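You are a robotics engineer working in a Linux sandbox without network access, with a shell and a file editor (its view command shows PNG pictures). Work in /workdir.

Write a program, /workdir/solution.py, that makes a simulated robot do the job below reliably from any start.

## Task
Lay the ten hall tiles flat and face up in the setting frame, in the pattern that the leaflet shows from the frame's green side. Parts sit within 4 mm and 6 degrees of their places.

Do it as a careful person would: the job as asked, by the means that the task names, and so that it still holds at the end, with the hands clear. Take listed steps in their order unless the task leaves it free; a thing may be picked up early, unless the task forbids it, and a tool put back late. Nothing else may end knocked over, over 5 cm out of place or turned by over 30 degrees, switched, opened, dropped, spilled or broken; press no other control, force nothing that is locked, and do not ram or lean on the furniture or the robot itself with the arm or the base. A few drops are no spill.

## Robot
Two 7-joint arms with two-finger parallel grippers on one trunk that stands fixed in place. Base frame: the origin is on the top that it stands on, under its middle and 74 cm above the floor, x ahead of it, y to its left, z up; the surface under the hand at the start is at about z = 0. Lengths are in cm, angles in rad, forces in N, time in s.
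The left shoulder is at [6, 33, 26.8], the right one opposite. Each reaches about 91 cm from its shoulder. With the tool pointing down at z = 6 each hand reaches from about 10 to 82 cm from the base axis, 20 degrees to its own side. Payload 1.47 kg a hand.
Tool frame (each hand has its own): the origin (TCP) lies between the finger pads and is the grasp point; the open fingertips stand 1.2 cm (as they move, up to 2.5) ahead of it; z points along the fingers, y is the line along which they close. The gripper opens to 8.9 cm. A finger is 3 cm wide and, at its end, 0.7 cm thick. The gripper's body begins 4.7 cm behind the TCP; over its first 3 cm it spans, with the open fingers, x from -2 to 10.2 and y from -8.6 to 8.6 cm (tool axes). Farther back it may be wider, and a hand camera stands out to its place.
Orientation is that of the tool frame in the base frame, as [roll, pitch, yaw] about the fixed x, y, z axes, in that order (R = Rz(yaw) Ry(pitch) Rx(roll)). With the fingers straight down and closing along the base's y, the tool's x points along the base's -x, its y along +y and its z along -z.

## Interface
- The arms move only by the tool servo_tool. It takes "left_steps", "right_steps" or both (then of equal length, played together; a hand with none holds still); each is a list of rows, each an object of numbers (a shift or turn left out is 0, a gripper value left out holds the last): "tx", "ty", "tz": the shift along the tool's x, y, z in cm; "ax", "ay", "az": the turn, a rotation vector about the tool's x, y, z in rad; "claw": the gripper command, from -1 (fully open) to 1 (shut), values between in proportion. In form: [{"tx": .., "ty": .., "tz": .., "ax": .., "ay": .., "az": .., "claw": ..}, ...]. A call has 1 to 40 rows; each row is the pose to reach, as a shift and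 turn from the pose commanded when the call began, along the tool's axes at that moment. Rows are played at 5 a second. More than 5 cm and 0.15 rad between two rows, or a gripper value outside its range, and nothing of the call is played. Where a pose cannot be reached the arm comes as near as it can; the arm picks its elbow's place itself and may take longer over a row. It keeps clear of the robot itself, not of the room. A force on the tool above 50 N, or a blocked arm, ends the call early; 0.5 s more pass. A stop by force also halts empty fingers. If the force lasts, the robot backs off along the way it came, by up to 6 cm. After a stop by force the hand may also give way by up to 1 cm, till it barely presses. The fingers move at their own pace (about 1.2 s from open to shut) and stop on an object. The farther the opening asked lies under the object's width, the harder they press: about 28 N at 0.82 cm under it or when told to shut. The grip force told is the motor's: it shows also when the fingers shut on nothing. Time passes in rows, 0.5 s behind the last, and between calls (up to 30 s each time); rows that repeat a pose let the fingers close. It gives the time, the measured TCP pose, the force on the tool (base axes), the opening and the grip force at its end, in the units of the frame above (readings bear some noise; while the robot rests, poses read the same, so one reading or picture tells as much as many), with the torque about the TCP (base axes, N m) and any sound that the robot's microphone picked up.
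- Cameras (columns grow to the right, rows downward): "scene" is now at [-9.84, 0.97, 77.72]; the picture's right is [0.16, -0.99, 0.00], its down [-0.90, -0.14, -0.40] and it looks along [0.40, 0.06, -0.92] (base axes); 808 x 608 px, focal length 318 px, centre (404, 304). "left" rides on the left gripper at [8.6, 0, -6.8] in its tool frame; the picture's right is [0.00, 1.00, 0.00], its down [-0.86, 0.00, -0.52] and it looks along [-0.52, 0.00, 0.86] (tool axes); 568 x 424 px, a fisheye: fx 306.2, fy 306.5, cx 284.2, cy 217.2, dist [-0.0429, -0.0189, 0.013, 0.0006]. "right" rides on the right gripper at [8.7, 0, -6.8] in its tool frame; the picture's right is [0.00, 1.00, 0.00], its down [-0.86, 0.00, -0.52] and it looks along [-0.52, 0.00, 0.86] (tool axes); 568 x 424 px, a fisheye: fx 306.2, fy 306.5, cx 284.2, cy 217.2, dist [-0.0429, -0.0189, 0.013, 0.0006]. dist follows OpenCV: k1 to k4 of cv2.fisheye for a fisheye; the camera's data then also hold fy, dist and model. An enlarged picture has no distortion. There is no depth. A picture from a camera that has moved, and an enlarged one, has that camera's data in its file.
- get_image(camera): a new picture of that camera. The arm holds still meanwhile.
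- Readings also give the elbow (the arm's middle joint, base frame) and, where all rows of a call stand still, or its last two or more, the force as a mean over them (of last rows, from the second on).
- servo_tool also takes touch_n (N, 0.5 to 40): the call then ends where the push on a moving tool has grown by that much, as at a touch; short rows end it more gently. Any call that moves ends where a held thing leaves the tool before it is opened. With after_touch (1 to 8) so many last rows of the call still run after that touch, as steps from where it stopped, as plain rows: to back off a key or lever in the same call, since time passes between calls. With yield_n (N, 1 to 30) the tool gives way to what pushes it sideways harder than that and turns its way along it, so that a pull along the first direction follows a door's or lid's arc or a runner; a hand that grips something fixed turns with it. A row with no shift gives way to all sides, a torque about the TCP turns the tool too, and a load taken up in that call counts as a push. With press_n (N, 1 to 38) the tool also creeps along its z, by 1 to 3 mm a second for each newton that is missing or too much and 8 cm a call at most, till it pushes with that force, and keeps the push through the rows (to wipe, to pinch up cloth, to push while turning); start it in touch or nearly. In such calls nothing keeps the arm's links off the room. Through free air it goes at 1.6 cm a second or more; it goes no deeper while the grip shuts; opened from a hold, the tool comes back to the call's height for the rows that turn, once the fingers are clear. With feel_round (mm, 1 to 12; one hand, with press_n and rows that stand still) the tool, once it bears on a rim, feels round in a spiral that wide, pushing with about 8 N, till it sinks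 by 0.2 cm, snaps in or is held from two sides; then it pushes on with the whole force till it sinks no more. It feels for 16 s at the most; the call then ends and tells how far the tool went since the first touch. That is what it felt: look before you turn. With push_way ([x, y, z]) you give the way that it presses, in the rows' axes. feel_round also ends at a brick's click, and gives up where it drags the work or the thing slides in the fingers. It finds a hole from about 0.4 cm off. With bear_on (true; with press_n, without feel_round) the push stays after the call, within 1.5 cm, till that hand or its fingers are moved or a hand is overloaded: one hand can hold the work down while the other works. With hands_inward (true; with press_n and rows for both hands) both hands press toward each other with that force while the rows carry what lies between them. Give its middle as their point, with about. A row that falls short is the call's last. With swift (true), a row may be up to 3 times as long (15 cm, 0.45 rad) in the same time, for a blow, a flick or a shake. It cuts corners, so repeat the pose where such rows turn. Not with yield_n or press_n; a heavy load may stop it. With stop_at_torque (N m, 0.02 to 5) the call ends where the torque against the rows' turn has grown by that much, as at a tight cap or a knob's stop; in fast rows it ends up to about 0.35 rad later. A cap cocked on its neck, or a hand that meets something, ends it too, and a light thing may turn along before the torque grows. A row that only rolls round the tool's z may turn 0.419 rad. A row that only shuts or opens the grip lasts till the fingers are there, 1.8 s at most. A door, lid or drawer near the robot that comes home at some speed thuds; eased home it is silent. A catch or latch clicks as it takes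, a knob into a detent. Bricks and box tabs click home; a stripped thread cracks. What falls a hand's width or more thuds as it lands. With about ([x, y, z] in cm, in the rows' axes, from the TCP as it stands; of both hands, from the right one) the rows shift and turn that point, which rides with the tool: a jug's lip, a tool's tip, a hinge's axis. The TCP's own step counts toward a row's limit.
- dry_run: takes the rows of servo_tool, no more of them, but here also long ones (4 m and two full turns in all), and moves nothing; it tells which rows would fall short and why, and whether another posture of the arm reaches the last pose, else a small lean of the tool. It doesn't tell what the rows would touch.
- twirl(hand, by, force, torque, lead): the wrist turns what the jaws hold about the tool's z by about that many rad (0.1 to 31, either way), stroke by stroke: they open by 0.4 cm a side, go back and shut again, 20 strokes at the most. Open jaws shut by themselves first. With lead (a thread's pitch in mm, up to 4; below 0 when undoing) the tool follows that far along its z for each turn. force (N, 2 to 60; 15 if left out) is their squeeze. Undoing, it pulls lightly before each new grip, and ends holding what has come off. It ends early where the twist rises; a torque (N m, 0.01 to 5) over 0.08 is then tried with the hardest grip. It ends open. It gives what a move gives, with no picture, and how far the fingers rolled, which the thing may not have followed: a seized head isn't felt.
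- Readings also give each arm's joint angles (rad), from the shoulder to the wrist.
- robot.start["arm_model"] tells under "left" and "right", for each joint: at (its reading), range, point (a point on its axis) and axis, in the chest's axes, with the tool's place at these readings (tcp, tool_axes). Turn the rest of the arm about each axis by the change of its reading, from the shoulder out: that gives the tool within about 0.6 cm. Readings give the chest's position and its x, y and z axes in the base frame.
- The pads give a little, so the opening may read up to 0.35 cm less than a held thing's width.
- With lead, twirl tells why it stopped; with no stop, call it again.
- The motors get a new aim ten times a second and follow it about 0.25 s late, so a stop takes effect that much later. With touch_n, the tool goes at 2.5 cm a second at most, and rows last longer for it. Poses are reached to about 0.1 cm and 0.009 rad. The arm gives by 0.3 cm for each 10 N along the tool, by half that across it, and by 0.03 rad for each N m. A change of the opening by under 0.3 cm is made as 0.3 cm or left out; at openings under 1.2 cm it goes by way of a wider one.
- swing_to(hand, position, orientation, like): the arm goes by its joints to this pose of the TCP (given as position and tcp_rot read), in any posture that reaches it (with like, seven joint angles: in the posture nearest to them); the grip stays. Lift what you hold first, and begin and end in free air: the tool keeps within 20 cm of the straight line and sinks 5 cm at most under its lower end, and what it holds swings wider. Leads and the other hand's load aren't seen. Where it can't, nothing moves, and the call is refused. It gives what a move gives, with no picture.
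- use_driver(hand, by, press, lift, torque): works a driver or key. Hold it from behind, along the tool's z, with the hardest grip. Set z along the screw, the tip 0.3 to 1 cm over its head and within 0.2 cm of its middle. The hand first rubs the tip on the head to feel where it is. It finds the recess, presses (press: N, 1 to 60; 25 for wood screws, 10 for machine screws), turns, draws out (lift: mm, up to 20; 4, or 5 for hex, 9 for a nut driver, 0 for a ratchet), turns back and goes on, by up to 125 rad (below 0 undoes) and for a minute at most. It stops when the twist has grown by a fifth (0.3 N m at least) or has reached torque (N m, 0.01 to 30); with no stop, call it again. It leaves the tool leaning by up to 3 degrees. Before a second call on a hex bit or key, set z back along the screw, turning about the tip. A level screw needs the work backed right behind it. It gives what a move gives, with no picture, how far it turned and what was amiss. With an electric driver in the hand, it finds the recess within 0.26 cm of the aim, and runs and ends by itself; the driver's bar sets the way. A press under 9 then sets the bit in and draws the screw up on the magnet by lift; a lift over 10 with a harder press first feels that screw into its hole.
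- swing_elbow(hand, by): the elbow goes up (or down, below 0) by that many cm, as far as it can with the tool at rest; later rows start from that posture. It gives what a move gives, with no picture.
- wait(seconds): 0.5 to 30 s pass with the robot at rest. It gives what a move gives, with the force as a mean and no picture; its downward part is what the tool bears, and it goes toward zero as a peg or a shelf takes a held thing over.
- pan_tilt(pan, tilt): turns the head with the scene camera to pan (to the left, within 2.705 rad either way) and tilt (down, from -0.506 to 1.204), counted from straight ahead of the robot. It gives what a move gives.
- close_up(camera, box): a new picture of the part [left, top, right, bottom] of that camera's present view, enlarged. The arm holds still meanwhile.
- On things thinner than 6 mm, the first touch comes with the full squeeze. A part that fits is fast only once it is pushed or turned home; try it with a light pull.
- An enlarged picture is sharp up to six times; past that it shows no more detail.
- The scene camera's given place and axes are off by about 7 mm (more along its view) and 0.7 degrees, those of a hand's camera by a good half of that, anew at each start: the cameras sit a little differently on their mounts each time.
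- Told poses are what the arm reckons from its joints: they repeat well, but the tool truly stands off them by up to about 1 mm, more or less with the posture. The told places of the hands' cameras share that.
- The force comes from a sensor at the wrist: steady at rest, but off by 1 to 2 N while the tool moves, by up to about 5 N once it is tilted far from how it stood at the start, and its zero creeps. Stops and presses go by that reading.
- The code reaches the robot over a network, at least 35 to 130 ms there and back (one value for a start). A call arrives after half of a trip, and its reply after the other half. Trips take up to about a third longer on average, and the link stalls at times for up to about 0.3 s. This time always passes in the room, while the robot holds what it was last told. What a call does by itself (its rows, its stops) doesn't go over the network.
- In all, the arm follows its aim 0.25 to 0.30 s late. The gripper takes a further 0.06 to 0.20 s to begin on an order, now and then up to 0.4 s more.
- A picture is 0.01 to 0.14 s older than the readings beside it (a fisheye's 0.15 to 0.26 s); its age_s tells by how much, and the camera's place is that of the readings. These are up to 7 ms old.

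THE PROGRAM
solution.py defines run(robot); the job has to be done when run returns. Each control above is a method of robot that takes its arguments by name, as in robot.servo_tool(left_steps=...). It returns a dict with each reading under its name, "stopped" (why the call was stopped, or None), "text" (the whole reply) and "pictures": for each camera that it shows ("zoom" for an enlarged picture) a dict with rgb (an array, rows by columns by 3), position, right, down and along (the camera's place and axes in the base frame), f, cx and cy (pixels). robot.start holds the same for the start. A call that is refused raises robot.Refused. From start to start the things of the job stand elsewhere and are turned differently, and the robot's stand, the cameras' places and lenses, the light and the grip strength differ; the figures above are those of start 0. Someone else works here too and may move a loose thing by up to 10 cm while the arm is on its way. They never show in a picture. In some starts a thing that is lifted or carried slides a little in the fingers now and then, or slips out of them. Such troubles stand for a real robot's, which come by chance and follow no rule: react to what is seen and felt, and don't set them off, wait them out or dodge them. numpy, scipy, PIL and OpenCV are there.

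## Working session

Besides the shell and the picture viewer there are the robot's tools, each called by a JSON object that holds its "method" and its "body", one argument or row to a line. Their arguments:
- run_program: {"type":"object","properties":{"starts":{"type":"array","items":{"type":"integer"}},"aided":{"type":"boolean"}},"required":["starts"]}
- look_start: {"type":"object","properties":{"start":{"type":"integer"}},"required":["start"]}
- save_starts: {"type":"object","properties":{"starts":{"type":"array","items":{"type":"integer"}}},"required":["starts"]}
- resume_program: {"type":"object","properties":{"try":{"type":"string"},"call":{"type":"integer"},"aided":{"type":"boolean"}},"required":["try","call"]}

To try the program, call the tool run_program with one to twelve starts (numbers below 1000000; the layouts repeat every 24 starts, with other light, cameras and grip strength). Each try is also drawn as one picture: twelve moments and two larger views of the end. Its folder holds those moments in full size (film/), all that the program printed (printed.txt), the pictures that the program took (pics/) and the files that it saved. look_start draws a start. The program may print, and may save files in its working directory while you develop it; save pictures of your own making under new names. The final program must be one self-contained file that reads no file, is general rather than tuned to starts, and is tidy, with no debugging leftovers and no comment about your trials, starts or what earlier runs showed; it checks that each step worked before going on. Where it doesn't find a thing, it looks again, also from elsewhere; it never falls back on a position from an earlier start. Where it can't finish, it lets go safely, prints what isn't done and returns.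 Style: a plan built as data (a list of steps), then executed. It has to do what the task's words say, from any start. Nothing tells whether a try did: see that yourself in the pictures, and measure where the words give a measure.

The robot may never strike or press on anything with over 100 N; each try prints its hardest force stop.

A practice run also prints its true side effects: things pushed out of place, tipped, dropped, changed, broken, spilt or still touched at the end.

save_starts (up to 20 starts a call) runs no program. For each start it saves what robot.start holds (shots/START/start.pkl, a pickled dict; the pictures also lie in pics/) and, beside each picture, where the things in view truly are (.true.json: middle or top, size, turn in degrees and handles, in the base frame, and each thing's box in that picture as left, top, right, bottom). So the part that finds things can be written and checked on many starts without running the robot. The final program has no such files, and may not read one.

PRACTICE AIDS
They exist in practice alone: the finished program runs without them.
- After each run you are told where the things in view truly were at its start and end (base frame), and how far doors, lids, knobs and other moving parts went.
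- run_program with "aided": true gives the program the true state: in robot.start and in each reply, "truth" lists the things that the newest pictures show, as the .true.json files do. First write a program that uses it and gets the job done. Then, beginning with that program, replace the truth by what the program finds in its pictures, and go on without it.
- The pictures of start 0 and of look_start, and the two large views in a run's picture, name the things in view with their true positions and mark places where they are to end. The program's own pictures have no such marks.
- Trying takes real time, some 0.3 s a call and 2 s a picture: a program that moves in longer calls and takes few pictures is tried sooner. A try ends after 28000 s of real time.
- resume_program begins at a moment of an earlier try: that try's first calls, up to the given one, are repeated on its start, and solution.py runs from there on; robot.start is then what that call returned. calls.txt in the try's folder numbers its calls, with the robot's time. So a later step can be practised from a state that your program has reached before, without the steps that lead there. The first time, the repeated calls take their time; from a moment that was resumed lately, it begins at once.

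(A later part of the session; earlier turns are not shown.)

View /workdir/dev/v.png

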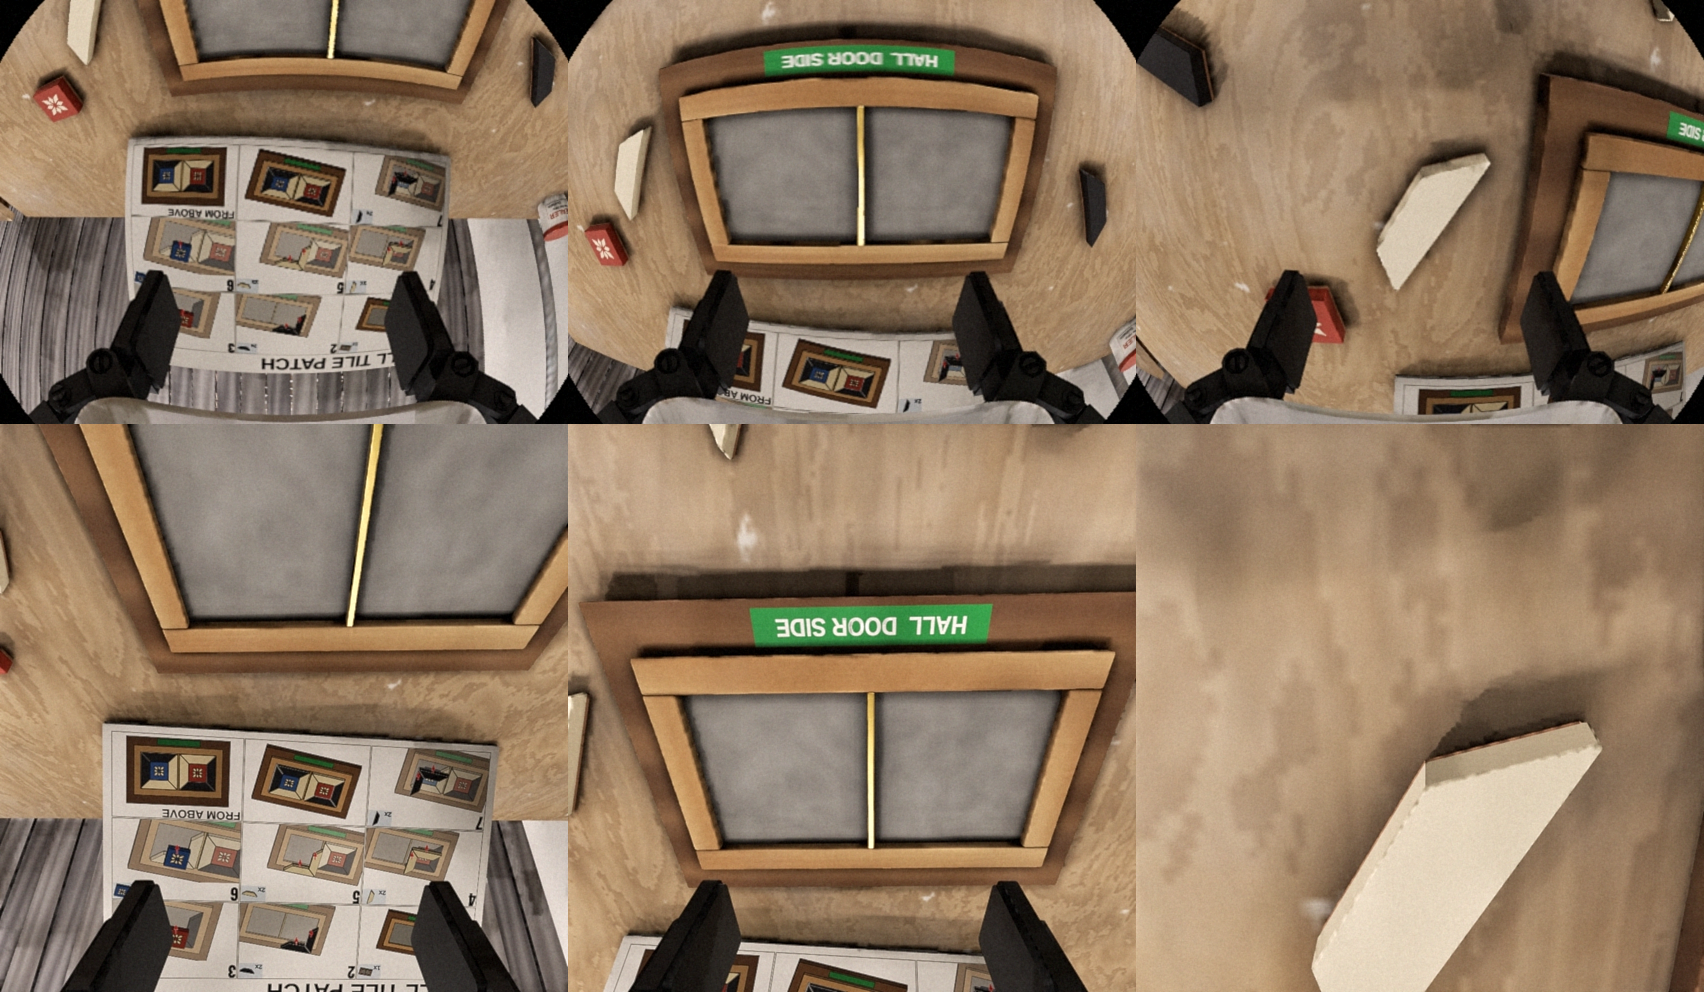

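```bash
cd /workdir; cat > dev/base.py <<'E'
import numpy as np, pickle
from scipy.spatial.transform import Rotation as Rot
def pose(r,h): return np.array(r[h+'_position']), Rot.from_euler('xyz',r[h+'_tcp_rot']).as_matrix()
def down(yaw): return Rot.from_euler('xyz',[np.pi,0,yaw]).as_matrix()
class B:
    def __init__(s,robot):
        s.robot=robot; s.r=robot.start; s.log=[]
    def go(s,h,p,R,claw=None,step=3,**kw):
        p0,R0=pose(s.r,h)
        d=R0.T@(np.array(p,float)-p0); w=Rot.from_matrix(R0.T@R).as_rotvec()
        n=int(max(np.linalg.norm(d)/step,np.linalg.norm(w)/0.12))+1
        rows=[]
        for i in range(1,n+1):
            a=d*i/n;b=w*i/n
            row=dict(tx=a[0],ty=a[1],tz=a[2],ax=b[0],ay=b[1],az=b[2])
            if claw is not None: row['claw']=claw
            rows.append({k:float(v) for k,v in row.items()})
        s.r=s.robot.servo_tool(**{h+'_steps':rows},**kw)
        if s.r['stopped']: print('STOP',s.r['stopped'])
        return s.r
    def claw(s,h,c):
        s.r=s.robot.servo_tool(**{h+'_steps':[dict(claw=c)]*2}); return s.r
    def show(s,h,tag=''):
        r=s.r
        print(tag,r['clock'],r[h+'_position'],r[h+'_tcp_rot'],'F',r[h+'_contact_force'],'w',r[h+'_width'],r[h+'_finger_force'],r['stopped'])
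    def pic(s,cam,tag,box=None):
        z=s.robot.get_image(camera=cam) if box is None else s.robot.close_up(camera=cam,box=box)
        p=z['pictures'][cam if box is None else 'zoom']
        s.log.append(dict(tag=tag,cam=cam,pic=p,r={k:v for k,v in s.r.items() if k not in('pictures','arm_model')},truth=z.get('truth')))
    def save(s): pickle.dump(s.log,open('log.pkl','wb'))
E
cat dev/base.py > solution.py; cat >> solution.py <<'E'
def run(robot):
    b=B(robot); h='right'
    b.go('left',[30,40,30],down(np.pi))
    b.go(h,[34,0,22],down(np.pi))
    tilt=lambda yaw,t: down(yaw)@Rot.from_euler('y',t).as_matrix()
    for (p,R) in [([34,0,14],down(np.pi)),([34,0,9],down(np.pi)),([36,0,20],tilt(np.pi,0.5)),([36,6,12],tilt(np.pi,0.5)),([36,-5,12],tilt(np.pi,0.5)),
                  ([34,0,16],down(np.pi)),([34,0,16],down(np.pi/2)),([34,-5,9],down(np.pi/2)),([34,0,16],down(np.pi/2)),([34,0,16],down(0.1)),([34,0,10],down(0.1)),([34,0,16],down(-np.pi/2)),([34,5,9],down(-np.pi/2)),([34,0,16],down(-np.pi/2)),([34,0,16],down(0.1)),([34,0,16],down(np.pi/2)),([34,0,16],down(np.pi))]:
        b.go(h,p,R); b.go(h,p,R); b.show(h); b.pic(h,'frame')
    # tile close views
    b.go(h,[33,-20,12],down(np.pi))
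    b.go(h,[38,-20,5],down(np.pi)); b.pic(h,'tile'); b.pic(h,'tilez',[184,20,384,220]); b.pic(h,'tilez',[234,50,334,150])
    b.go(h,[41.4,-28.7,8],down(np.pi))
    b.go(h,[41.4,-28.7,4.5],down(np.pi)); b.pic(h,'tile'); b.pic(h,'tilez',[204,140,364,300])
    b.go(h,[41.4,-28.7,8],down(np.pi))
    # touch tests
    for c in [-1,-0.3,0,0.3,0.45,1]:
        b.go(h,[45,-42,4],down(np.pi),claw=c); b.claw(h,c); b.show(h,'before'); b.pic(h,'fingers')
        b.go(h,[45,-42,0.5],down(np.pi),touch_n=3,step=0.15); b.show(h,'table %s'%c)
        b.r=robot.wait(seconds=0.5); b.show(h,'   wait')
    b.go(h,[45,-42,9],down(np.pi))
    for p in [[34,-5],[34,6],[27.6,-5],[25.2,-10]]:
        b.go(h,p+[7],down(np.pi/2))
        b.go(h,p+[2.5],down(np.pi/2),touch_n=3,step=0.15); b.show(h,'frame')
        b.r=robot.wait(seconds=0.5); b.show(h,'   wait')
        b.go(h,p+[7],down(np.pi/2))
    b.save()
E
```

```text
(no output)
```

{"method": "run_program", "body": {
  "starts": [0]
}}

```text
start 0: the program ran to its end; ended at 136 s after 110 calls; force stops 0; side effects: none; picture: runs/005_start0/film.png
truly, at the start (base frame, cm): tile setting frame middle [33.8, 0.6, 1.3], turned -89.0 degrees; red flower tile middle [41.4, -28.7, 0.8], turned -85.0 degrees; black mitred tile middle [13.2, 7.5, 0.8], turned -152.0 degrees; black mitred tile middle [21.2, -35.3, 0.8], turned 54.0 degrees; cream mitred tile middle [32.6, -20.1, 0.8], turned 150.0 degrees; cream mitred tile middle [31.0, 43.2, 0.8], turned 141.0 degrees; blue flower tile middle [19.6, 45.9, 0.8], turned -165.0 degrees; cream mitred tile middle [8.6, 24.3, 0.8], turned 173.0 degrees; cream mitred tile middle [14.2, -4.8, 0.8], turned 154.0 degrees; black mitred tile middle [36.0, 24.3, 0.8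], turned 32.0 degrees; black mitred tile middle [13.7, -21.2, 0.8], turned 132.0 degrees; hall tile leaflet middle [62.0, -2.2, 13.3], turned -95.0 degrees; tile sealer tub middle [66.0, 57.0, 3.8], turned -76.0 degrees
truly, at the end (base frame, cm): tile setting frame middle [33.8, 0.6, 1.3], turned -89.0 degrees; red flower tile middle [41.4, -28.7, 0.8], turned -85.0 degrees; black mitred tile middle [13.2, 7.5, 0.8], turned -152.0 degrees; black mitred tile middle [21.2, -35.3, 0.8], turned 54.0 degrees; cream mitred tile middle [32.6, -20.1, 0.8], turned 150.0 degrees; cream mitred tile middle [31.0, 43.2, 0.8], turned 141.0 degrees; blue flower tile middle [19.6, 45.9, 0.8], turned -165.0 degrees; cream mitred tile middle [8.6, 24.3, 0.8], turned 173.0 degrees; cream mitred tile middle [14.2, -4.8, 0.8], turned 154.0 degrees; black mitred tile middle [36.0, 24.3, 0.8], turned 32.0 degrees; black mitred tile middle [13.7, -21.2, 0.8], turned 132.0 degrees; hall tile leaflet middle [62.0, -2.2, 13.3], turned -95.0 degrees
tool changed by as much as was asked; the commanded pose now lies on the row's line, as far along as the tool got
table 1 100.5 [44.98, -42.05, 2.44] [-3.14, -0.002, -3.136] F [0.0, 0.1, 0.1] w 0.0 22.1 stopped in row 13 (right hand): the force on the tool changed by as much as was asked; the commanded pose now lies on the row's line, as far along as the tool got
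   wait 101.6 [44.98, -42.06, 2.44] [-3.14, -0.002, -3.136] F [-0.1, 0.1, -0.1] w 0.0 22.5 None
STOP stopped in row 21 (right hand): the force on the tool changed by as much as was asked; the commanded pose now lies on the row's line, as far along as the tool got
frame 111.2 [33.96, -5.03, 4.34] [3.14, -0.001, 1.576] F [-0.1, 0.2, 0.0] w 0.0 21.7 stopped in row 21 (right hand): the force on the tool changed by as much as was asked; the commanded pose now lies on the row's line, as far along as the tool got
   wait 112.3 [33.96, -5.03, 4.34] [3.14, -0.001, 1.576] F [0.1, 0.3, 0.0] w 0.0 22.2 None
STOP stopped in row 20 (right hand): the force on the tool changed by as much as was asked; the commanded pose now lies on the row's line, as far along as the tool got
frame 119.1 [34.01, 6.02, 4.33] [-3.142, -0.002, 1.576] F [0.3, -0.3, 0.1] w 0.0 22.3 stopped in row 20 (right hand): the force on the tool changed by as much as was asked; the commanded pose now lies on the row's line, as far along as the tool got
   wait 120.2 [34.0, 6.02, 4.33] [-3.142, -0.002, 1.576] F [0.2, -0.2, -0.2] w 0.0 21.8 None
STOP stopped in row 16 (right hand): the force on the tool changed by as much as was asked; the commanded pose now lies on the row's line, as far along as the tool got
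frame 126.2 [27.63, -4.99, 5.07] [-3.14, 0.004, 1.576] F [-0.1, 0.2, 0.0] w 0.0 22.2 stopped in row 16 (right hand): the force on the tool changed by as much as was asked; the commanded pose now lies on the row's line, as far along as the tool got
   wait 127.3 [27.63, -4.98, 5.06] [-3.14, 0.004, 1.576] F [-0.3, 0.1, -0.2] w 0.0 22.1 None
STOP stopped in row 21 (right hand): the force on the tool changed by as much as was asked; the commanded pose now lies on the row's line, as far along as the tool got
frame 133.7 [25.19, -10.04, 4.26] [-3.14, 0.003, 1.573] F [-0.1, 0.2, -0.3] w 0.0 22.5 stopped in row 21 (right hand): the force on the tool changed by as much as was asked; the commanded pose now lies on the row's line, as far along as the tool got
   wait 134.8 [25.19, -10.03, 4.24] [-3.14, 0.003, 1.571] F [-0.7, -0.3, 1.3] w 0.0 22.6 None
```

```bash
cd /workdir; grep -v STOP runs/005_start0/printed.txt | cut -c1-130; python3 -c "
import cv2,numpy as np,pickle
L=pickle.load(open('runs/005_start0/log.pkl','rb'))
print([(i,l['tag']) for i,l in enumerate(L)])
f=[l['pic']['rgb'] for l in L if l['tag']=='frame']
sel=[f[i] for i in [0,1,2,3,6,7,9,10,12]]
cv2.imwrite('dev/v.png',np.vstack([np.hstack(sel[i*3:i*3+3]) for i in range(3)])[...,::-1])
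z=[l['pic']['rgb'] for l in L if l['tag']=='tilez']
cv2.imwrite('dev/v2.png',np.hstack(z)[...,::-1])
"
```

```text
 6.6 [34.05, 0.05, 13.96] [-3.141, 0.002, 3.142] F [-0.2, 0.5, -0.4] w 8.88 0.0 None
 8.4 [33.96, 0.03, 8.99] [-3.14, 0.0, -3.14] F [0.2, 0.3, 0.1] w 8.88 0.1 None
 11.0 [36.07, 0.11, 19.98] [-3.14, -0.499, 3.141] F [-0.2, 0.1, -0.6] w 8.88 0.1 None
 13.3 [35.92, 6.04, 11.99] [3.136, -0.504, -3.138] F [-0.4, 0.1, -0.6] w 8.88 0.1 None
 15.5 [36.05, -4.98, 11.97] [-3.136, -0.503, 3.14] F [-0.1, -0.2, -0.1] w 8.88 0.0 None
 18.0 [33.96, -0.0, 16.0] [-3.136, 0.002, -3.142] F [0.1, 0.1, -0.5] w 8.88 0.0 None
 22.2 [34.03, 0.09, 16.07] [-3.14, 0.0, 1.571] F [-0.1, -0.2, -0.9] w 8.88 0.1 None
 24.4 [33.98, -4.94, 9.08] [-3.136, 0.004, 1.571] F [-0.1, 0.1, -0.4] w 8.88 0.1 None
 26.7 [33.98, -0.06, 15.99] [3.138, 0.003, 1.571] F [-0.1, 0.0, -0.5] w 8.88 0.0 None
 30.7 [34.01, 0.03, 15.96] [-3.141, 0.007, 0.107] F [0.0, 0.1, -0.3] w 8.88 0.1 None
 32.5 [33.91, -0.01, 9.95] [-3.142, -0.002, 0.098] F [0.2, 0.2, -0.5] w 8.88 0.0 None
 36.9 [34.0, -0.05, 16.01] [-3.14, 0.002, -1.569] F [-0.3, 0.1, -0.2] w 8.88 0.1 None
 38.9 [33.99, 5.04, 9.08] [3.14, 0.005, -1.576] F [0.0, 0.0, -0.7] w 8.88 0.1 None
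 41.0 [34.02, 0.08, 16.07] [-3.138, -0.007, -1.569] F [0.1, 0.1, -0.2] w 8.88 0.0 None
 45.2 [33.95, 0.04, 16.04] [3.142, 0.009, 0.103] F [0.3, 0.0, -0.2] w 8.88 0.0 None
 49.3 [34.0, -0.02, 15.97] [3.14, -0.001, 1.573] F [0.1, -0.2, -0.5] w 8.88 0.0 None
 53.5 [33.98, 0.02, 16.02] [3.141, 0.002, 3.136] F [0.2, 0.1, -0.7] w 8.88 0.0 None
before 63.4 [44.92, -42.09, 3.98] [-3.14, -0.002, 3.14] F [-0.2, 0.2, -0.2] w 8.88 0.0 None
table -1 68.2 [45.02, -41.92, 1.24] [-3.14, -0.002, 3.14] F [0.1, 0.0, 0.4] w 8.88 0.1 stopped in row 21 (right hand): the force o
   wait 69.3 [45.02, -41.92, 1.24] [-3.14, -0.002, 3.14] F [0.0, 0.2, 0.2] w 8.88 0.0 None
before 71.6 [44.96, -42.06, 3.96] [3.136, 0.002, 3.14] F [0.1, 0.2, -0.5] w 5.8 0.0 None
table -0.3 75.2 [44.98, -42.02, 2.17] [3.136, 0.002, 3.14] F [0.2, 0.4, 0.3] w 5.8 0.0 stopped in row 15 (right hand): the force o
   wait 76.2 [44.98, -42.02, 2.17] [3.136, 0.002, 3.14] F [0.2, 0.2, 0.0] w 5.8 0.0 None
before 78.5 [44.99, -42.04, 3.96] [-3.135, 0.004, -3.137] F [0.0, 0.0, -0.4] w 4.39 0.0 None
table 0 81.7 [45.0, -41.96, 2.38] [-3.14, -0.002, -3.136] F [-0.3, 0.5, 0.2] w 4.39 0.1 stopped in row 13 (right hand): the force 
   wait 82.8 [45.0, -41.98, 2.38] [-3.14, -0.002, -3.136] F [-0.1, 0.4, 0.0] w 4.39 0.7 None
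before 85.1 [45.03, -42.04, 4.0] [-3.14, -0.002, 3.138] F [0.4, 0.1, -0.2] w 3.08 0.1 None
table 0.3 88.2 [45.0, -42.0, 2.49] [-3.14, -0.002, 3.138] F [0.0, 0.1, 0.5] w 3.08 0.1 stopped in row 12 (right hand): the force o
   wait 89.2 [45.0, -42.0, 2.49] [-3.14, -0.002, 3.138] F [0.0, 0.0, 0.2] w 3.08 0.0 None
before 91.0 [44.97, -41.98, 3.93] [-3.14, -0.002, 3.138] F [0.1, 0.0, -0.2] w 2.4 0.0 None
table 0.45 94.0 [45.05, -41.96, 2.53] [-3.14, -0.002, 3.138] F [-0.2, 0.1, 0.5] w 2.4 0.0 stopped in row 12 (right hand): the forc
   wait 95.1 [45.05, -41.97, 2.53] [-3.14, -0.002, 3.138] F [0.0, 0.3, 0.2] w 2.4 0.0 None
before 97.4 [44.96, -42.02, 3.98] [3.135, 0.007, -3.136] F [-0.1, 0.1, -0.4] w 0.0 22.9 None
table 1 100.5 [44.98, -42.05, 2.44] [-3.14, -0.002, -3.136] F [0.0, 0.1, 0.1] w 0.0 22.1 stopped in row 13 (right hand): the force
   wait 101.6 [44.98, -42.06, 2.44] [-3.14, -0.002, -3.136] F [-0.1, 0.1, -0.1] w 0.0 22.5 None
frame 111.2 [33.96, -5.03, 4.34] [3.14, -0.001, 1.576] F [-0.1, 0.2, 0.0] w 0.0 21.7 stopped in row 21 (right hand): the force on 
   wait 112.3 [33.96, -5.03, 4.34] [3.14, -0.001, 1.576] F [0.1, 0.3, 0.0] w 0.0 22.2 None
frame 119.1 [34.01, 6.02, 4.33] [-3.142, -0.002, 1.576] F [0.3, -0.3, 0.1] w 0.0 22.3 stopped in row 20 (right hand): the force on
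   wait 120.2 [34.0, 6.02, 4.33] [-3.142, -0.002, 1.576] F [0.2, -0.2, -0.2] w 0.0 21.8 None
frame 126.2 [27.63, -4.99, 5.07] [-3.14, 0.004, 1.576] F [-0.1, 0.2, 0.0] w 0.0 22.2 stopped in row 16 (right hand): the force on 
   wait 127.3 [27.63, -4.98, 5.06] [-3.14, 0.004, 1.576] F [-0.3, 0.1, -0.2] w 0.0 22.1 None
frame 133.7 [25.19, -10.04, 4.26] [-3.14, 0.003, 1.573] F [-0.1, 0.2, -0.3] w 0.0 22.5 stopped in row 21 (right hand): the force o
   wait 134.8 [25.19, -10.03, 4.24] [-3.14, 0.003, 1.571] F [-0.7, -0.3, 1.3] w 0.0 22.6 None
[(0, 'frame'), (1, 'frame'), (2, 'frame'), (3, 'frame'), (4, 'frame'), (5, 'frame'), (6, 'frame'), (7, 'frame'), (8, 'frame'), (9, 'frame'), (10, 'frame'), (11, 'frame'), (12, 'frame'), (13, 'frame'), (14, 'frame'), (15, 'frame'), (16, 'frame'), (17, 'tile'), (18, 'tilez'), (19, 'tilez'), (20, 'tile'), (21, 'tilez'), (22, 'fingers'), (23, 'fingers'), (24, 'fingers'), (25, 'fingers'), (26, 'fingers'), (27, 'fingers')]
```

View /workdir/dev/v.png

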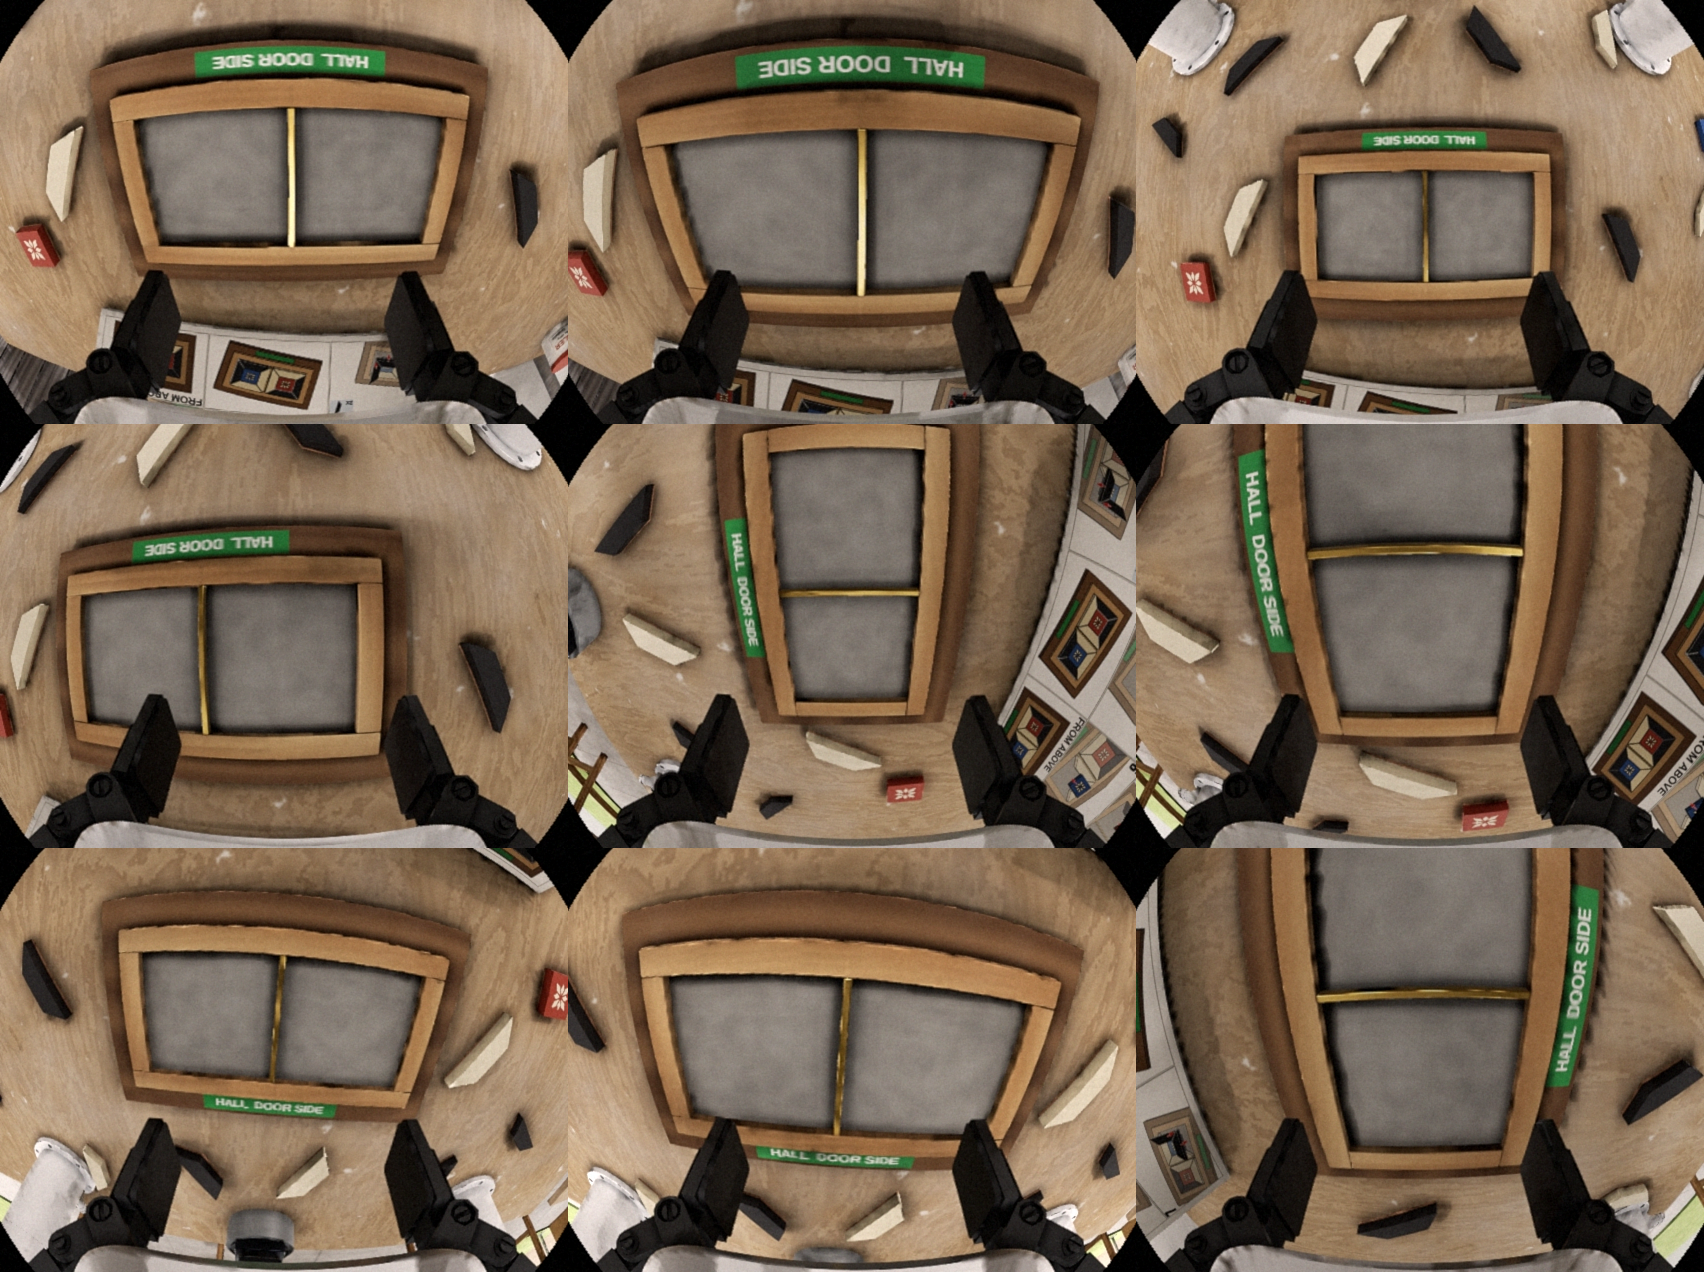

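View /workdir/dev/v2.png

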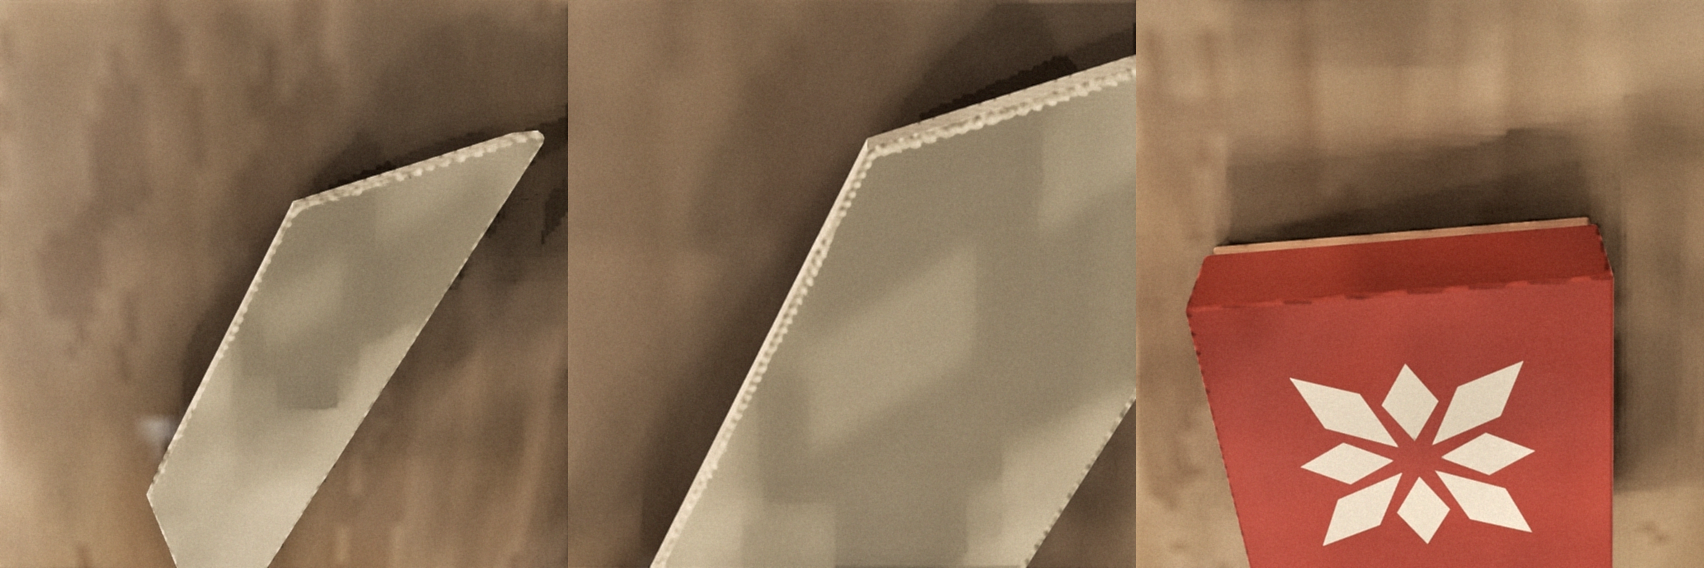

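```bash
cd /workdir; cat > dev/geo.py <<'E'
import numpy as np, cv2, pickle
from scipy.spatial.transform import Rotation as Rot
from scipy.optimize import least_squares
from scipy.ndimage import map_coordinates
class Cam:
    def __init__(s,p,corr=None):
        s.p=p; s.rgb=p['rgb']
        R=np.array([p['right'],p['down'],p['along']],float).T
        U,_,Vt=np.linalg.svd(R); s.R0=U@Vt; s.t0=np.array(p['position'],float)
        s.f=p['f']; s.fy=p.get('fy',p['f']); s.cx=p['cx']; s.cy=p['cy']
        s.k=np.array(p['dist']) if p.get('model')=='fisheye' else None
        s.set(np.zeros(6) if corr is None else corr)
    def set(s,c):
        s.t=s.t0+s.R0@c[:3]; s.R=s.R0@Rot.from_rotvec(c[3:6]).as_matrix(); s.fs=1+(c[6] if len(c)>6 else 0)
    def proj(s,P):
        X=(np.asarray(P,float)-s.t)@s.R
        if s.k is None: x=X[...,0]/X[...,2]; y=X[...,1]/X[...,2]
        else:
            r=np.hypot(X[...,0],X[...,1])+1e-12; th=np.arctan2(r,X[...,2]); t2=th*th; k=s.k
            d=th*(1+t2*(k[0]+t2*(k[1]+t2*(k[2]+t2*k[3]))))/r; x=X[...,0]*d; y=X[...,1]*d
        return np.stack([s.f*s.fs*x+s.cx,s.fy*s.fs*y+s.cy],-1)
    def ortho(s,xs,ys,z,T=None):
        X,Y=np.meshgrid(xs,ys); P=np.stack([X,Y,np.full_like(X,z)],-1)
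        if T is not None: P=T(P)
        uv=s.proj(P).astype(np.float32)
        return cv2.remap(s.rgb,uv[...,0],uv[...,1],cv2.INTER_CUBIC)
def place(x,y,a,z=0):
    R=Rot.from_euler('z',a).as_matrix(); t=np.array([x,y,z])
    return lambda P:np.asarray(P,float)@R.T+t
E
cat > dev/t1.py <<'E'
from geo import *
L=pickle.load(open('../runs/005_start0/log.pkl','rb'))
T=place(33.8,0.6,np.radians(-89))
out=[]
for i in [2,0,6,9]:
    c=Cam(L[i]['pic']); im=c.ortho(np.arange(-16,16,.04),np.arange(11,-11,-.04),2.6,T)
    for u in range(-16,17,1): cv2.line(im,(int((u+16)/.04),270),(int((u+16)/.04),280),(255,0,0))
    for u in range(-11,12,1): cv2.line(im,(295,int((u+11)/.04)),(305,int((u+11)/.04)),(255,0,0))
    out.append(im)
cv2.imwrite('v.png',np.vstack([np.hstack(out[:2]),np.hstack(out[2:])])[...,::-1])
E
cd dev; python3 t1.py
```

```text
(no output)
```

View /workdir/dev/v.png

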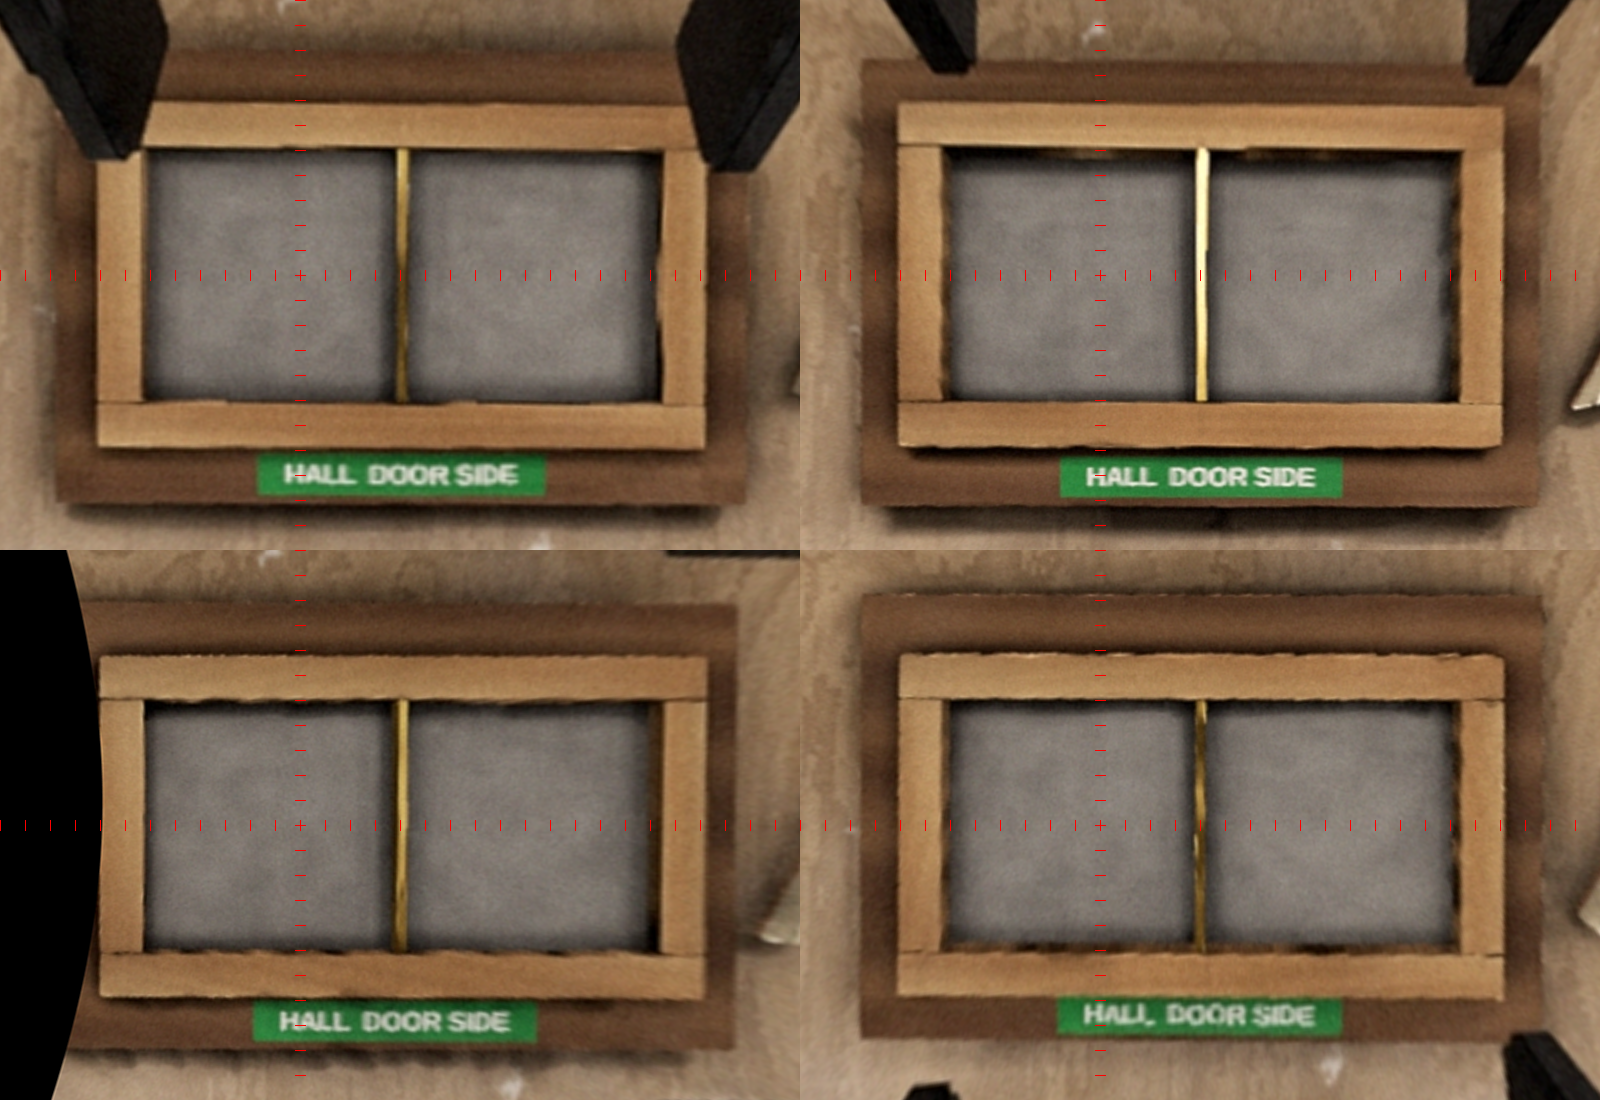

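```bash
cd /workdir/dev; cat > t2.py <<'E'
from geo import *
import sys
L=pickle.load(open('../runs/005_start0/log.pkl','rb'))
L=[l for l in L if l['tag']=='frame']
cams=[Cam(l['pic']) for l in L]
# dims
names=['ou','ov','iu','iv','su','lu','lv0','lv1','zl','zr']
d0=np.array([12.15,6.87,10.35,5.07,0.2,6,7.5,9.2,1.8,2.6])
def edges(d):
    ou,ov,iu,iv,su,lu,lv0,lv1,zl,zr=d
    E=[] # a,b,outward normal (from bright to dark), kind
    for s in(-1,1):
        E+=[((-11.5,s*ov,zr),(11.5,s*ov,zr),(0,s,0),'o'),((s*ou,-6.3,zr),(s*ou,6.3,zr),(s,0,0),'o'),((s*iu,-4.5,zr),(s*iu,4.5,zr),(-s,0,0),'i')]
        for t in(-1,1): E+=[((t*0.8,s*iv,zr),(t*9.8,s*iv,zr),(0,-s,0),'i')]
        E+=[((s*lu,-7.8,zl),(s*lu,-8.9,zl),(s,0,0),'l')]
        E+=[((s*su,-4.5,zr),(s*su,4.5,zr),(s,0,0),'s')]
    E+=[((-5.5,-lv1,zl),(5.5,-lv1,zl),(0,-1,0),'l')]
    return E
def pts(d):
    P=[];N=[];K=[];I=[]
    for j,(a,b,n,k) in enumerate(edges(d)):
        a0,b0=edges(d0)[j][:2]
        m=max(2,int(np.linalg.norm(np.subtract(a0,b0))/0.4))
        P.append(np.linspace(a,b,m));N+=[n]*m;K+=[k]*m;I+=[j]*m
    return np.vstack(P),np.array(N,float),np.array(K),np.array(I)
def measure(c,P,N,K,rng):
    uv=c.proj(P); Tn=np.cross(N,[0,0,1]); t=c.proj(P+Tn*0.05)-uv; t/=np.linalg.norm(t,axis=1)[:,None]
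    n=np.stack([-t[:,1],t[:,0]],1); n*=np.sign(((c.proj(P+N*0.05)-uv)*n).sum(1))[:,None]
    s=np.arange(-rng-2,rng+2.01,0.25)
    im=c.rgb.astype(np.float32)
    Q=uv[:,None,None]+s[None,:,None,None]*n[:,None,None]+np.array([-2,-1,0,1,2])[None,None,:,None]*t[:,None,None]
    V=cv2.remap(im,Q[...,0].reshape(len(P),-1).astype(np.float32),Q[...,1].reshape(len(P),-1).astype(np.float32),cv2.INTER_CUBIC).reshape(len(P),len(s),5,3).mean(2)
    sig=np.where((K=='l')[:,None],V[...,1]-V[...,0],V[...,0])
    from scipy.ndimage import gaussian_filter1d
    g=-gaussian_filter1d(sig,2.5,axis=1,order=1)*4
    g[:,:8]=0;g[:,-8:]=0
    j=g.argmax(1); r=np.arange(len(P)); j=np.clip(j,1,len(s)-2)
    off=s[j]+0.25*0.5*(g[r,j-1]-g[r,j+1])/(g[r,j-1]-2*g[r,j]+g[r,j+1]-1e-9)
    ok=(g[r,j]>8)&(abs(off)<rng-0.2)&(uv[:,0]>8)&(uv[:,0]<560)&(uv[:,1]>8)&(uv[:,1]<265)&(np.hypot(uv[:,0]-284,uv[:,1]-217)<280)
    sil=((c.t-P)*N).sum(1)<0
    return uv+off[:,None]*n,n,ok,sil
x=np.concatenate([[33.8,0.6,np.radians(-89)],np.zeros(7),d0,[0],np.zeros(6*len(cams))])
only_sil=len(sys.argv)>1
for it in range(4):
    def unpack(x): return place(*x[:3]),x[3:10],x[10:20],x[20],x[21:].reshape(-1,6)
    T,cc,d,bias,dv=unpack(x); P,N,K,I=pts(d); Rz=Rot.from_euler('z',x[2]).as_matrix()
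    M=[]
    for c,e in zip(cams,dv):
        c.set(cc+np.r_[e,0]); m=list(measure(c,T(P),N@Rz.T,K,[5,3,2,2][it]))
        if only_sil: m[2]&=m[3]|(K=='l')
        m[2]&=m[3]|(K!='s')
        M.append(m)
    def res(x,full=False):
        T,cc,d,bias,dv=unpack(x); W=T(pts(d)[0]); out=[]
        for c,e,(q,n,ok,sil) in zip(cams,dv,M):
            c.set(cc+np.r_[e,0]); out.append((((c.proj(W)-q)*n).sum(1)+bias)[ok])
        if full: return out
        return np.concatenate(out+[(dv/np.array([.03]*3+[.001]*3)).ravel(),[(d[9]-2.6)/.02,cc[6]/0.01]])
    s=least_squares(res,x,loss='soft_l1',f_scale=0.3,x_scale='jac',max_nfev=12); x=s.x
    np.set_printoptions(precision=3,suppress=True,linewidth=150)
    print(x[:2],np.degrees(x[2]),x[3:6],np.degrees(x[6:9]),x[9],dict(zip(names,x[10:20].round(3).tolist())),'bias',x[20])
o=res(x,True)
for r,e,(q,n,ok,sil) in zip(o,x[21:].reshape(-1,6),M):
    print(len(r),'%.2f'%(1.48*np.median(abs(r))),'sil %.2f non %.2f'%(np.median(r[sil[ok]]),np.median(r[~sil[ok]])),e[:3],np.degrees(e[3:]))
E
time python3 t2.py; python3 t2.py sil | head -4
```

```text
[33.79  0.59] -89.08774272764154 [ 0.011 -0.001 -0.02 ] [ 0.013  0.019 -0.049] -0.0005893747764890683 {'ou': 12.135, 'ov': 6.86, 'iu': 10.37, 'iv': 5.085, 'su': 0.197, 'lu': 5.897, 'lv0': 7.5, 'lv1': 8.951, 'zl': 1.833, 'zr': 2.588} bias -0.1715653545824949
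[33.789  0.587] -89.07057508652335 [ 0.016 -0.003 -0.025] [ 0.026  0.012 -0.087] -0.0004995711237516071 {'ou': 12.14, 'ov': 6.865, 'iu': 10.377, 'iv': 5.092, 'su': 0.194, 'lu': 5.892, 'lv0': 7.5, 'lv1': 8.928, 'zl': 1.895, 'zr': 2.579} bias -0.2221481106998377
[33.775  0.58 ] -89.22127979274774 [ 0.172  0.092 -0.634] [ 0.146 -0.306 -0.07 ] 0.0039981750635962165 {'ou': 12.43, 'ov': 7.04, 'iu': 10.589, 'iv': 5.193, 'su': 0.231, 'lu': 6.026, 'lv0': 7.5, 'lv1': 9.135, 'zl': 1.943, 'zr': 2.6} bias -0.449327081153675
[33.774  0.576] -89.31511891053775 [ 0.187  0.082 -0.535] [ 0.154 -0.359  0.01 ] 0.0032762979563403165 {'ou': 12.387, 'ov': 7.014, 'iu': 10.554, 'iv': 5.175, 'su': 0.231, 'lu': 6.006, 'lv0': -23.428, 'lv1': 9.101, 'zl': 1.945, 'zr': 2.597} bias -0.4337713002048886
347 0.27 sil -0.01 non 0.01 [-0.035 -0.     0.034] [ 0.001 -0.023 -0.004]
233 0.27 sil 0.01 non -0.06 [-0.009 -0.006  0.028] [ 0.04  -0.032 -0.034]
236 0.21 sil -0.06 non -0.15 [ 0.022 -0.015  0.006] [0.015 0.03  0.031]
221 0.24 sil -0.05 non -0.11 [ 0.003 -0.    -0.004] [-0.003 -0.004  0.021]
221 0.26 sil -0.03 non -0.06 [ 0.02  -0.065  0.085] [ 0.012 -0.01   0.009]
361 0.21 sil 0.01 non 0.08 [ 0.011 -0.025 -0.009] [ 0.005  0.055 -0.019]
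259 0.27 sil 0.04 non 0.06 [-0.006  0.004 -0.022] [-0.004 -0.003 -0.001]
187 0.43 sil 0.16 non 0.54 [ 0.038  0.003 -0.064] [0.014 0.019 0.001]
249 0.25 sil 0.02 non 0.07 [ 0.004 -0.002 -0.008] [ 0.004 -0.001  0.008]
363 0.28 sil -0.01 non -0.07 [-0.002  0.018  0.036] [-0.053 -0.006  0.006]
226 0.53 sil 0.01 non -0.30 [-0.011  0.009  0.025] [-0.01  -0.016 -0.002]
278 0.24 sil -0.01 non -0.03 [-0.024  0.009 -0.017] [-0.006 -0.017 -0.004]
185 0.35 sil 0.13 non 0.52 [-0.054 -0.018 -0.014] [ 0.043  0.001 -0.021]
278 0.20 sil 0.03 non 0.07 [-0.001  0.009 -0.024] [-0.009  0.006 -0.018]
364 0.28 sil -0.05 non -0.07 [ 0.025 -0.016  0.053] [-0.004  0.007  0.035]
257 0.26 sil 0.05 non 0.08 [ 0.007  0.023 -0.016] [-0.01   0.026 -0.009]
361 0.25 sil 0.01 non 0.05 [-0.008  0.01   0.017] [-0.051  0.004  0.008]
[33.786  0.584] -89.06975105367489 [ 0.017 -0.003 -0.045] [ 0.028  0.006 -0.114] -0.0011449184117259944 {'ou': 12.162, 'ov': 6.859, 'iu': 10.35, 'iv': 5.102, 'su': 0.193, 'lu': 5.893, 'lv0': 7.5, 'lv1': 8.959, 'zl': 1.834, 'zr': 2.577} bias -0.10869438905770538
[33.784  0.584] -89.04686167969591 [ 0.022 -0.003 -0.047] [ 0.035  0.003 -0.133] -0.0011056884492928977 {'ou': 12.165, 'ov': 6.859, 'iu': 10.35, 'iv': 5.111, 'su': 0.193, 'lu': 5.899, 'lv0': 7.5, 'lv1': 8.945, 'zl': 1.864, 'zr': 2.574} bias -0.1136630061450159
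[33.765  0.579] -88.90111422185713 [ 0.113  0.035 -0.255] [ 0.086 -0.146 -0.345] 0.0005042106402234001 {'ou': 12.205, 'ov': 6.874, 'iu': 10.35, 'iv': 5.165, 'su': 0.176, 'lu': 5.893, 'lv0': 7.5, 'lv1': 8.957, 'zl': 1.908, 'zr': 2.585} bias 0.37849094017659435
[33.768  0.582] -89.29507721540027 [ 0.18   0.072 -0.542] [ 0.127 -0.346 -0.005] 0.003159327692341722 {'ou': 12.354, 'ov': 6.967, 'iu': -4.443, 'iv': 5.2, 'su': 0.199, 'lu': 5.979, 'lv0': 37.83, 'lv1': 9.073, 'zl': 1.915, 'zr': 2.597} bias 0.05845347067482853
real	0m7.425s
user	0m11.819s
sys	0m0.122s
numpy/_core/fromnumeric.py:3860: RuntimeWarning: Mean of empty slice.
  return _methods._mean(a, axis=axis, dtype=dtype,
numpy/_core/_methods.py:144: RuntimeWarning: invalid value encountered in scalar divide
  ret = ret.dtype.type(ret / rcount)
```

```bash
cd /workdir; cat dev/base.py > solution.py; cat >> solution.py <<'E'
def run(robot):
    b=B(robot); h='right'
    np.set_printoptions(precision=3,suppress=True,linewidth=150)
    b.go('left',[30,25,30],down(np.pi))
    b.go(h,[34,-5,9],down(np.pi/2))
    def step(rows,tag):
        b.r=robot.servo_tool(right_steps=rows); r=b.r
        print(tag,r['right_position'],r['right_tcp_rot'],r['right_joint angles'])
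    step([dict(tx=0)],'still')
    for i in range(7): step([dict(tx=0.03)],'tx+.03')
    for i in range(7): step([dict(tx=-0.03)],'tx-.03')
    for i in range(6): step([dict(az=0.003)],'az+.003')
    for i in range(6): step([dict(az=-0.003)],'az-.003')
    for k in ['tx','ty','tz']:
        for s in (1,-1,1):
            step([{k:2.0*s},{k:0}],k+' out and back %d'%s)
    for i in range(3):
        step([dict(tz=-2)],'up'); step([dict(tz=1),dict(tz=2)],'down')
    for i in range(2):
        step([dict(tz=-2)],'up'); step([dict(tz=0.2*j) for j in range(1,11)],'slow down')
    step([dict(tx=0)]*5,'still')
    # pick the cream tile and the red one, and look at them
    for name,xy,yaw,w,tip,cl in [('cream',[32.6,-20.1],150,2.5,2.52,0),('red',[41.4,-28.7],185,5,2.3,-0.6),('black',[21.2,-35.3],54+180,2.5,2.52,0)]:
        R=down(np.radians(yaw))
        b.go(h,xy+[12],R,claw=cl); b.pic(h,name+' hover')
        b.go(h,xy+[7],R); b.pic(h,name+' hover')
        b.go(h,xy+[0.9+tip],R,step=1); b.pic(h,name+' low')
        b.claw(h,1); b.show(h,'gripped'); b.pic(h,name+' gripped')
        b.go(h,xy+[8],R,step=1); b.show(h,'lifted'); b.pic(h,name+' lifted')
        b.go(h,[34,-5,8],down(np.pi)); b.pic(h,name+' over')
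        b.go(h,[34,-5,20],down(np.pi))
        # left hand camera looks level at the tile
        Rl=Rot.from_euler('z',-np.pi/2).as_matrix()@Rot.from_euler('y',-np.radians(59)).as_matrix()@down(np.pi)
        if name=='cream':
            b.go('left',[34,25,30],Rl)
            b.go('left',[34,8,18.5],Rl); b.show('left')
        b.pic('left',name+' side'); b.pic('left',name+' sidez',[214,150,354,290])
        b.go(h,[34,-8,20],down(np.pi))
        b.go(h,[34,-8,20],down(np.pi*0.75))
        b.pic('left',name+' sidez',[214,150,354,290])
        b.go(h,[34,-8,20],down(np.pi))
        b.go(h,xy+[12],R); b.go(h,xy+[0.9+tip+0.05],R,step=1); b.claw(h,cl); b.go(h,xy+[12],R)
    b.save()
E
```

```text
(no output)
```

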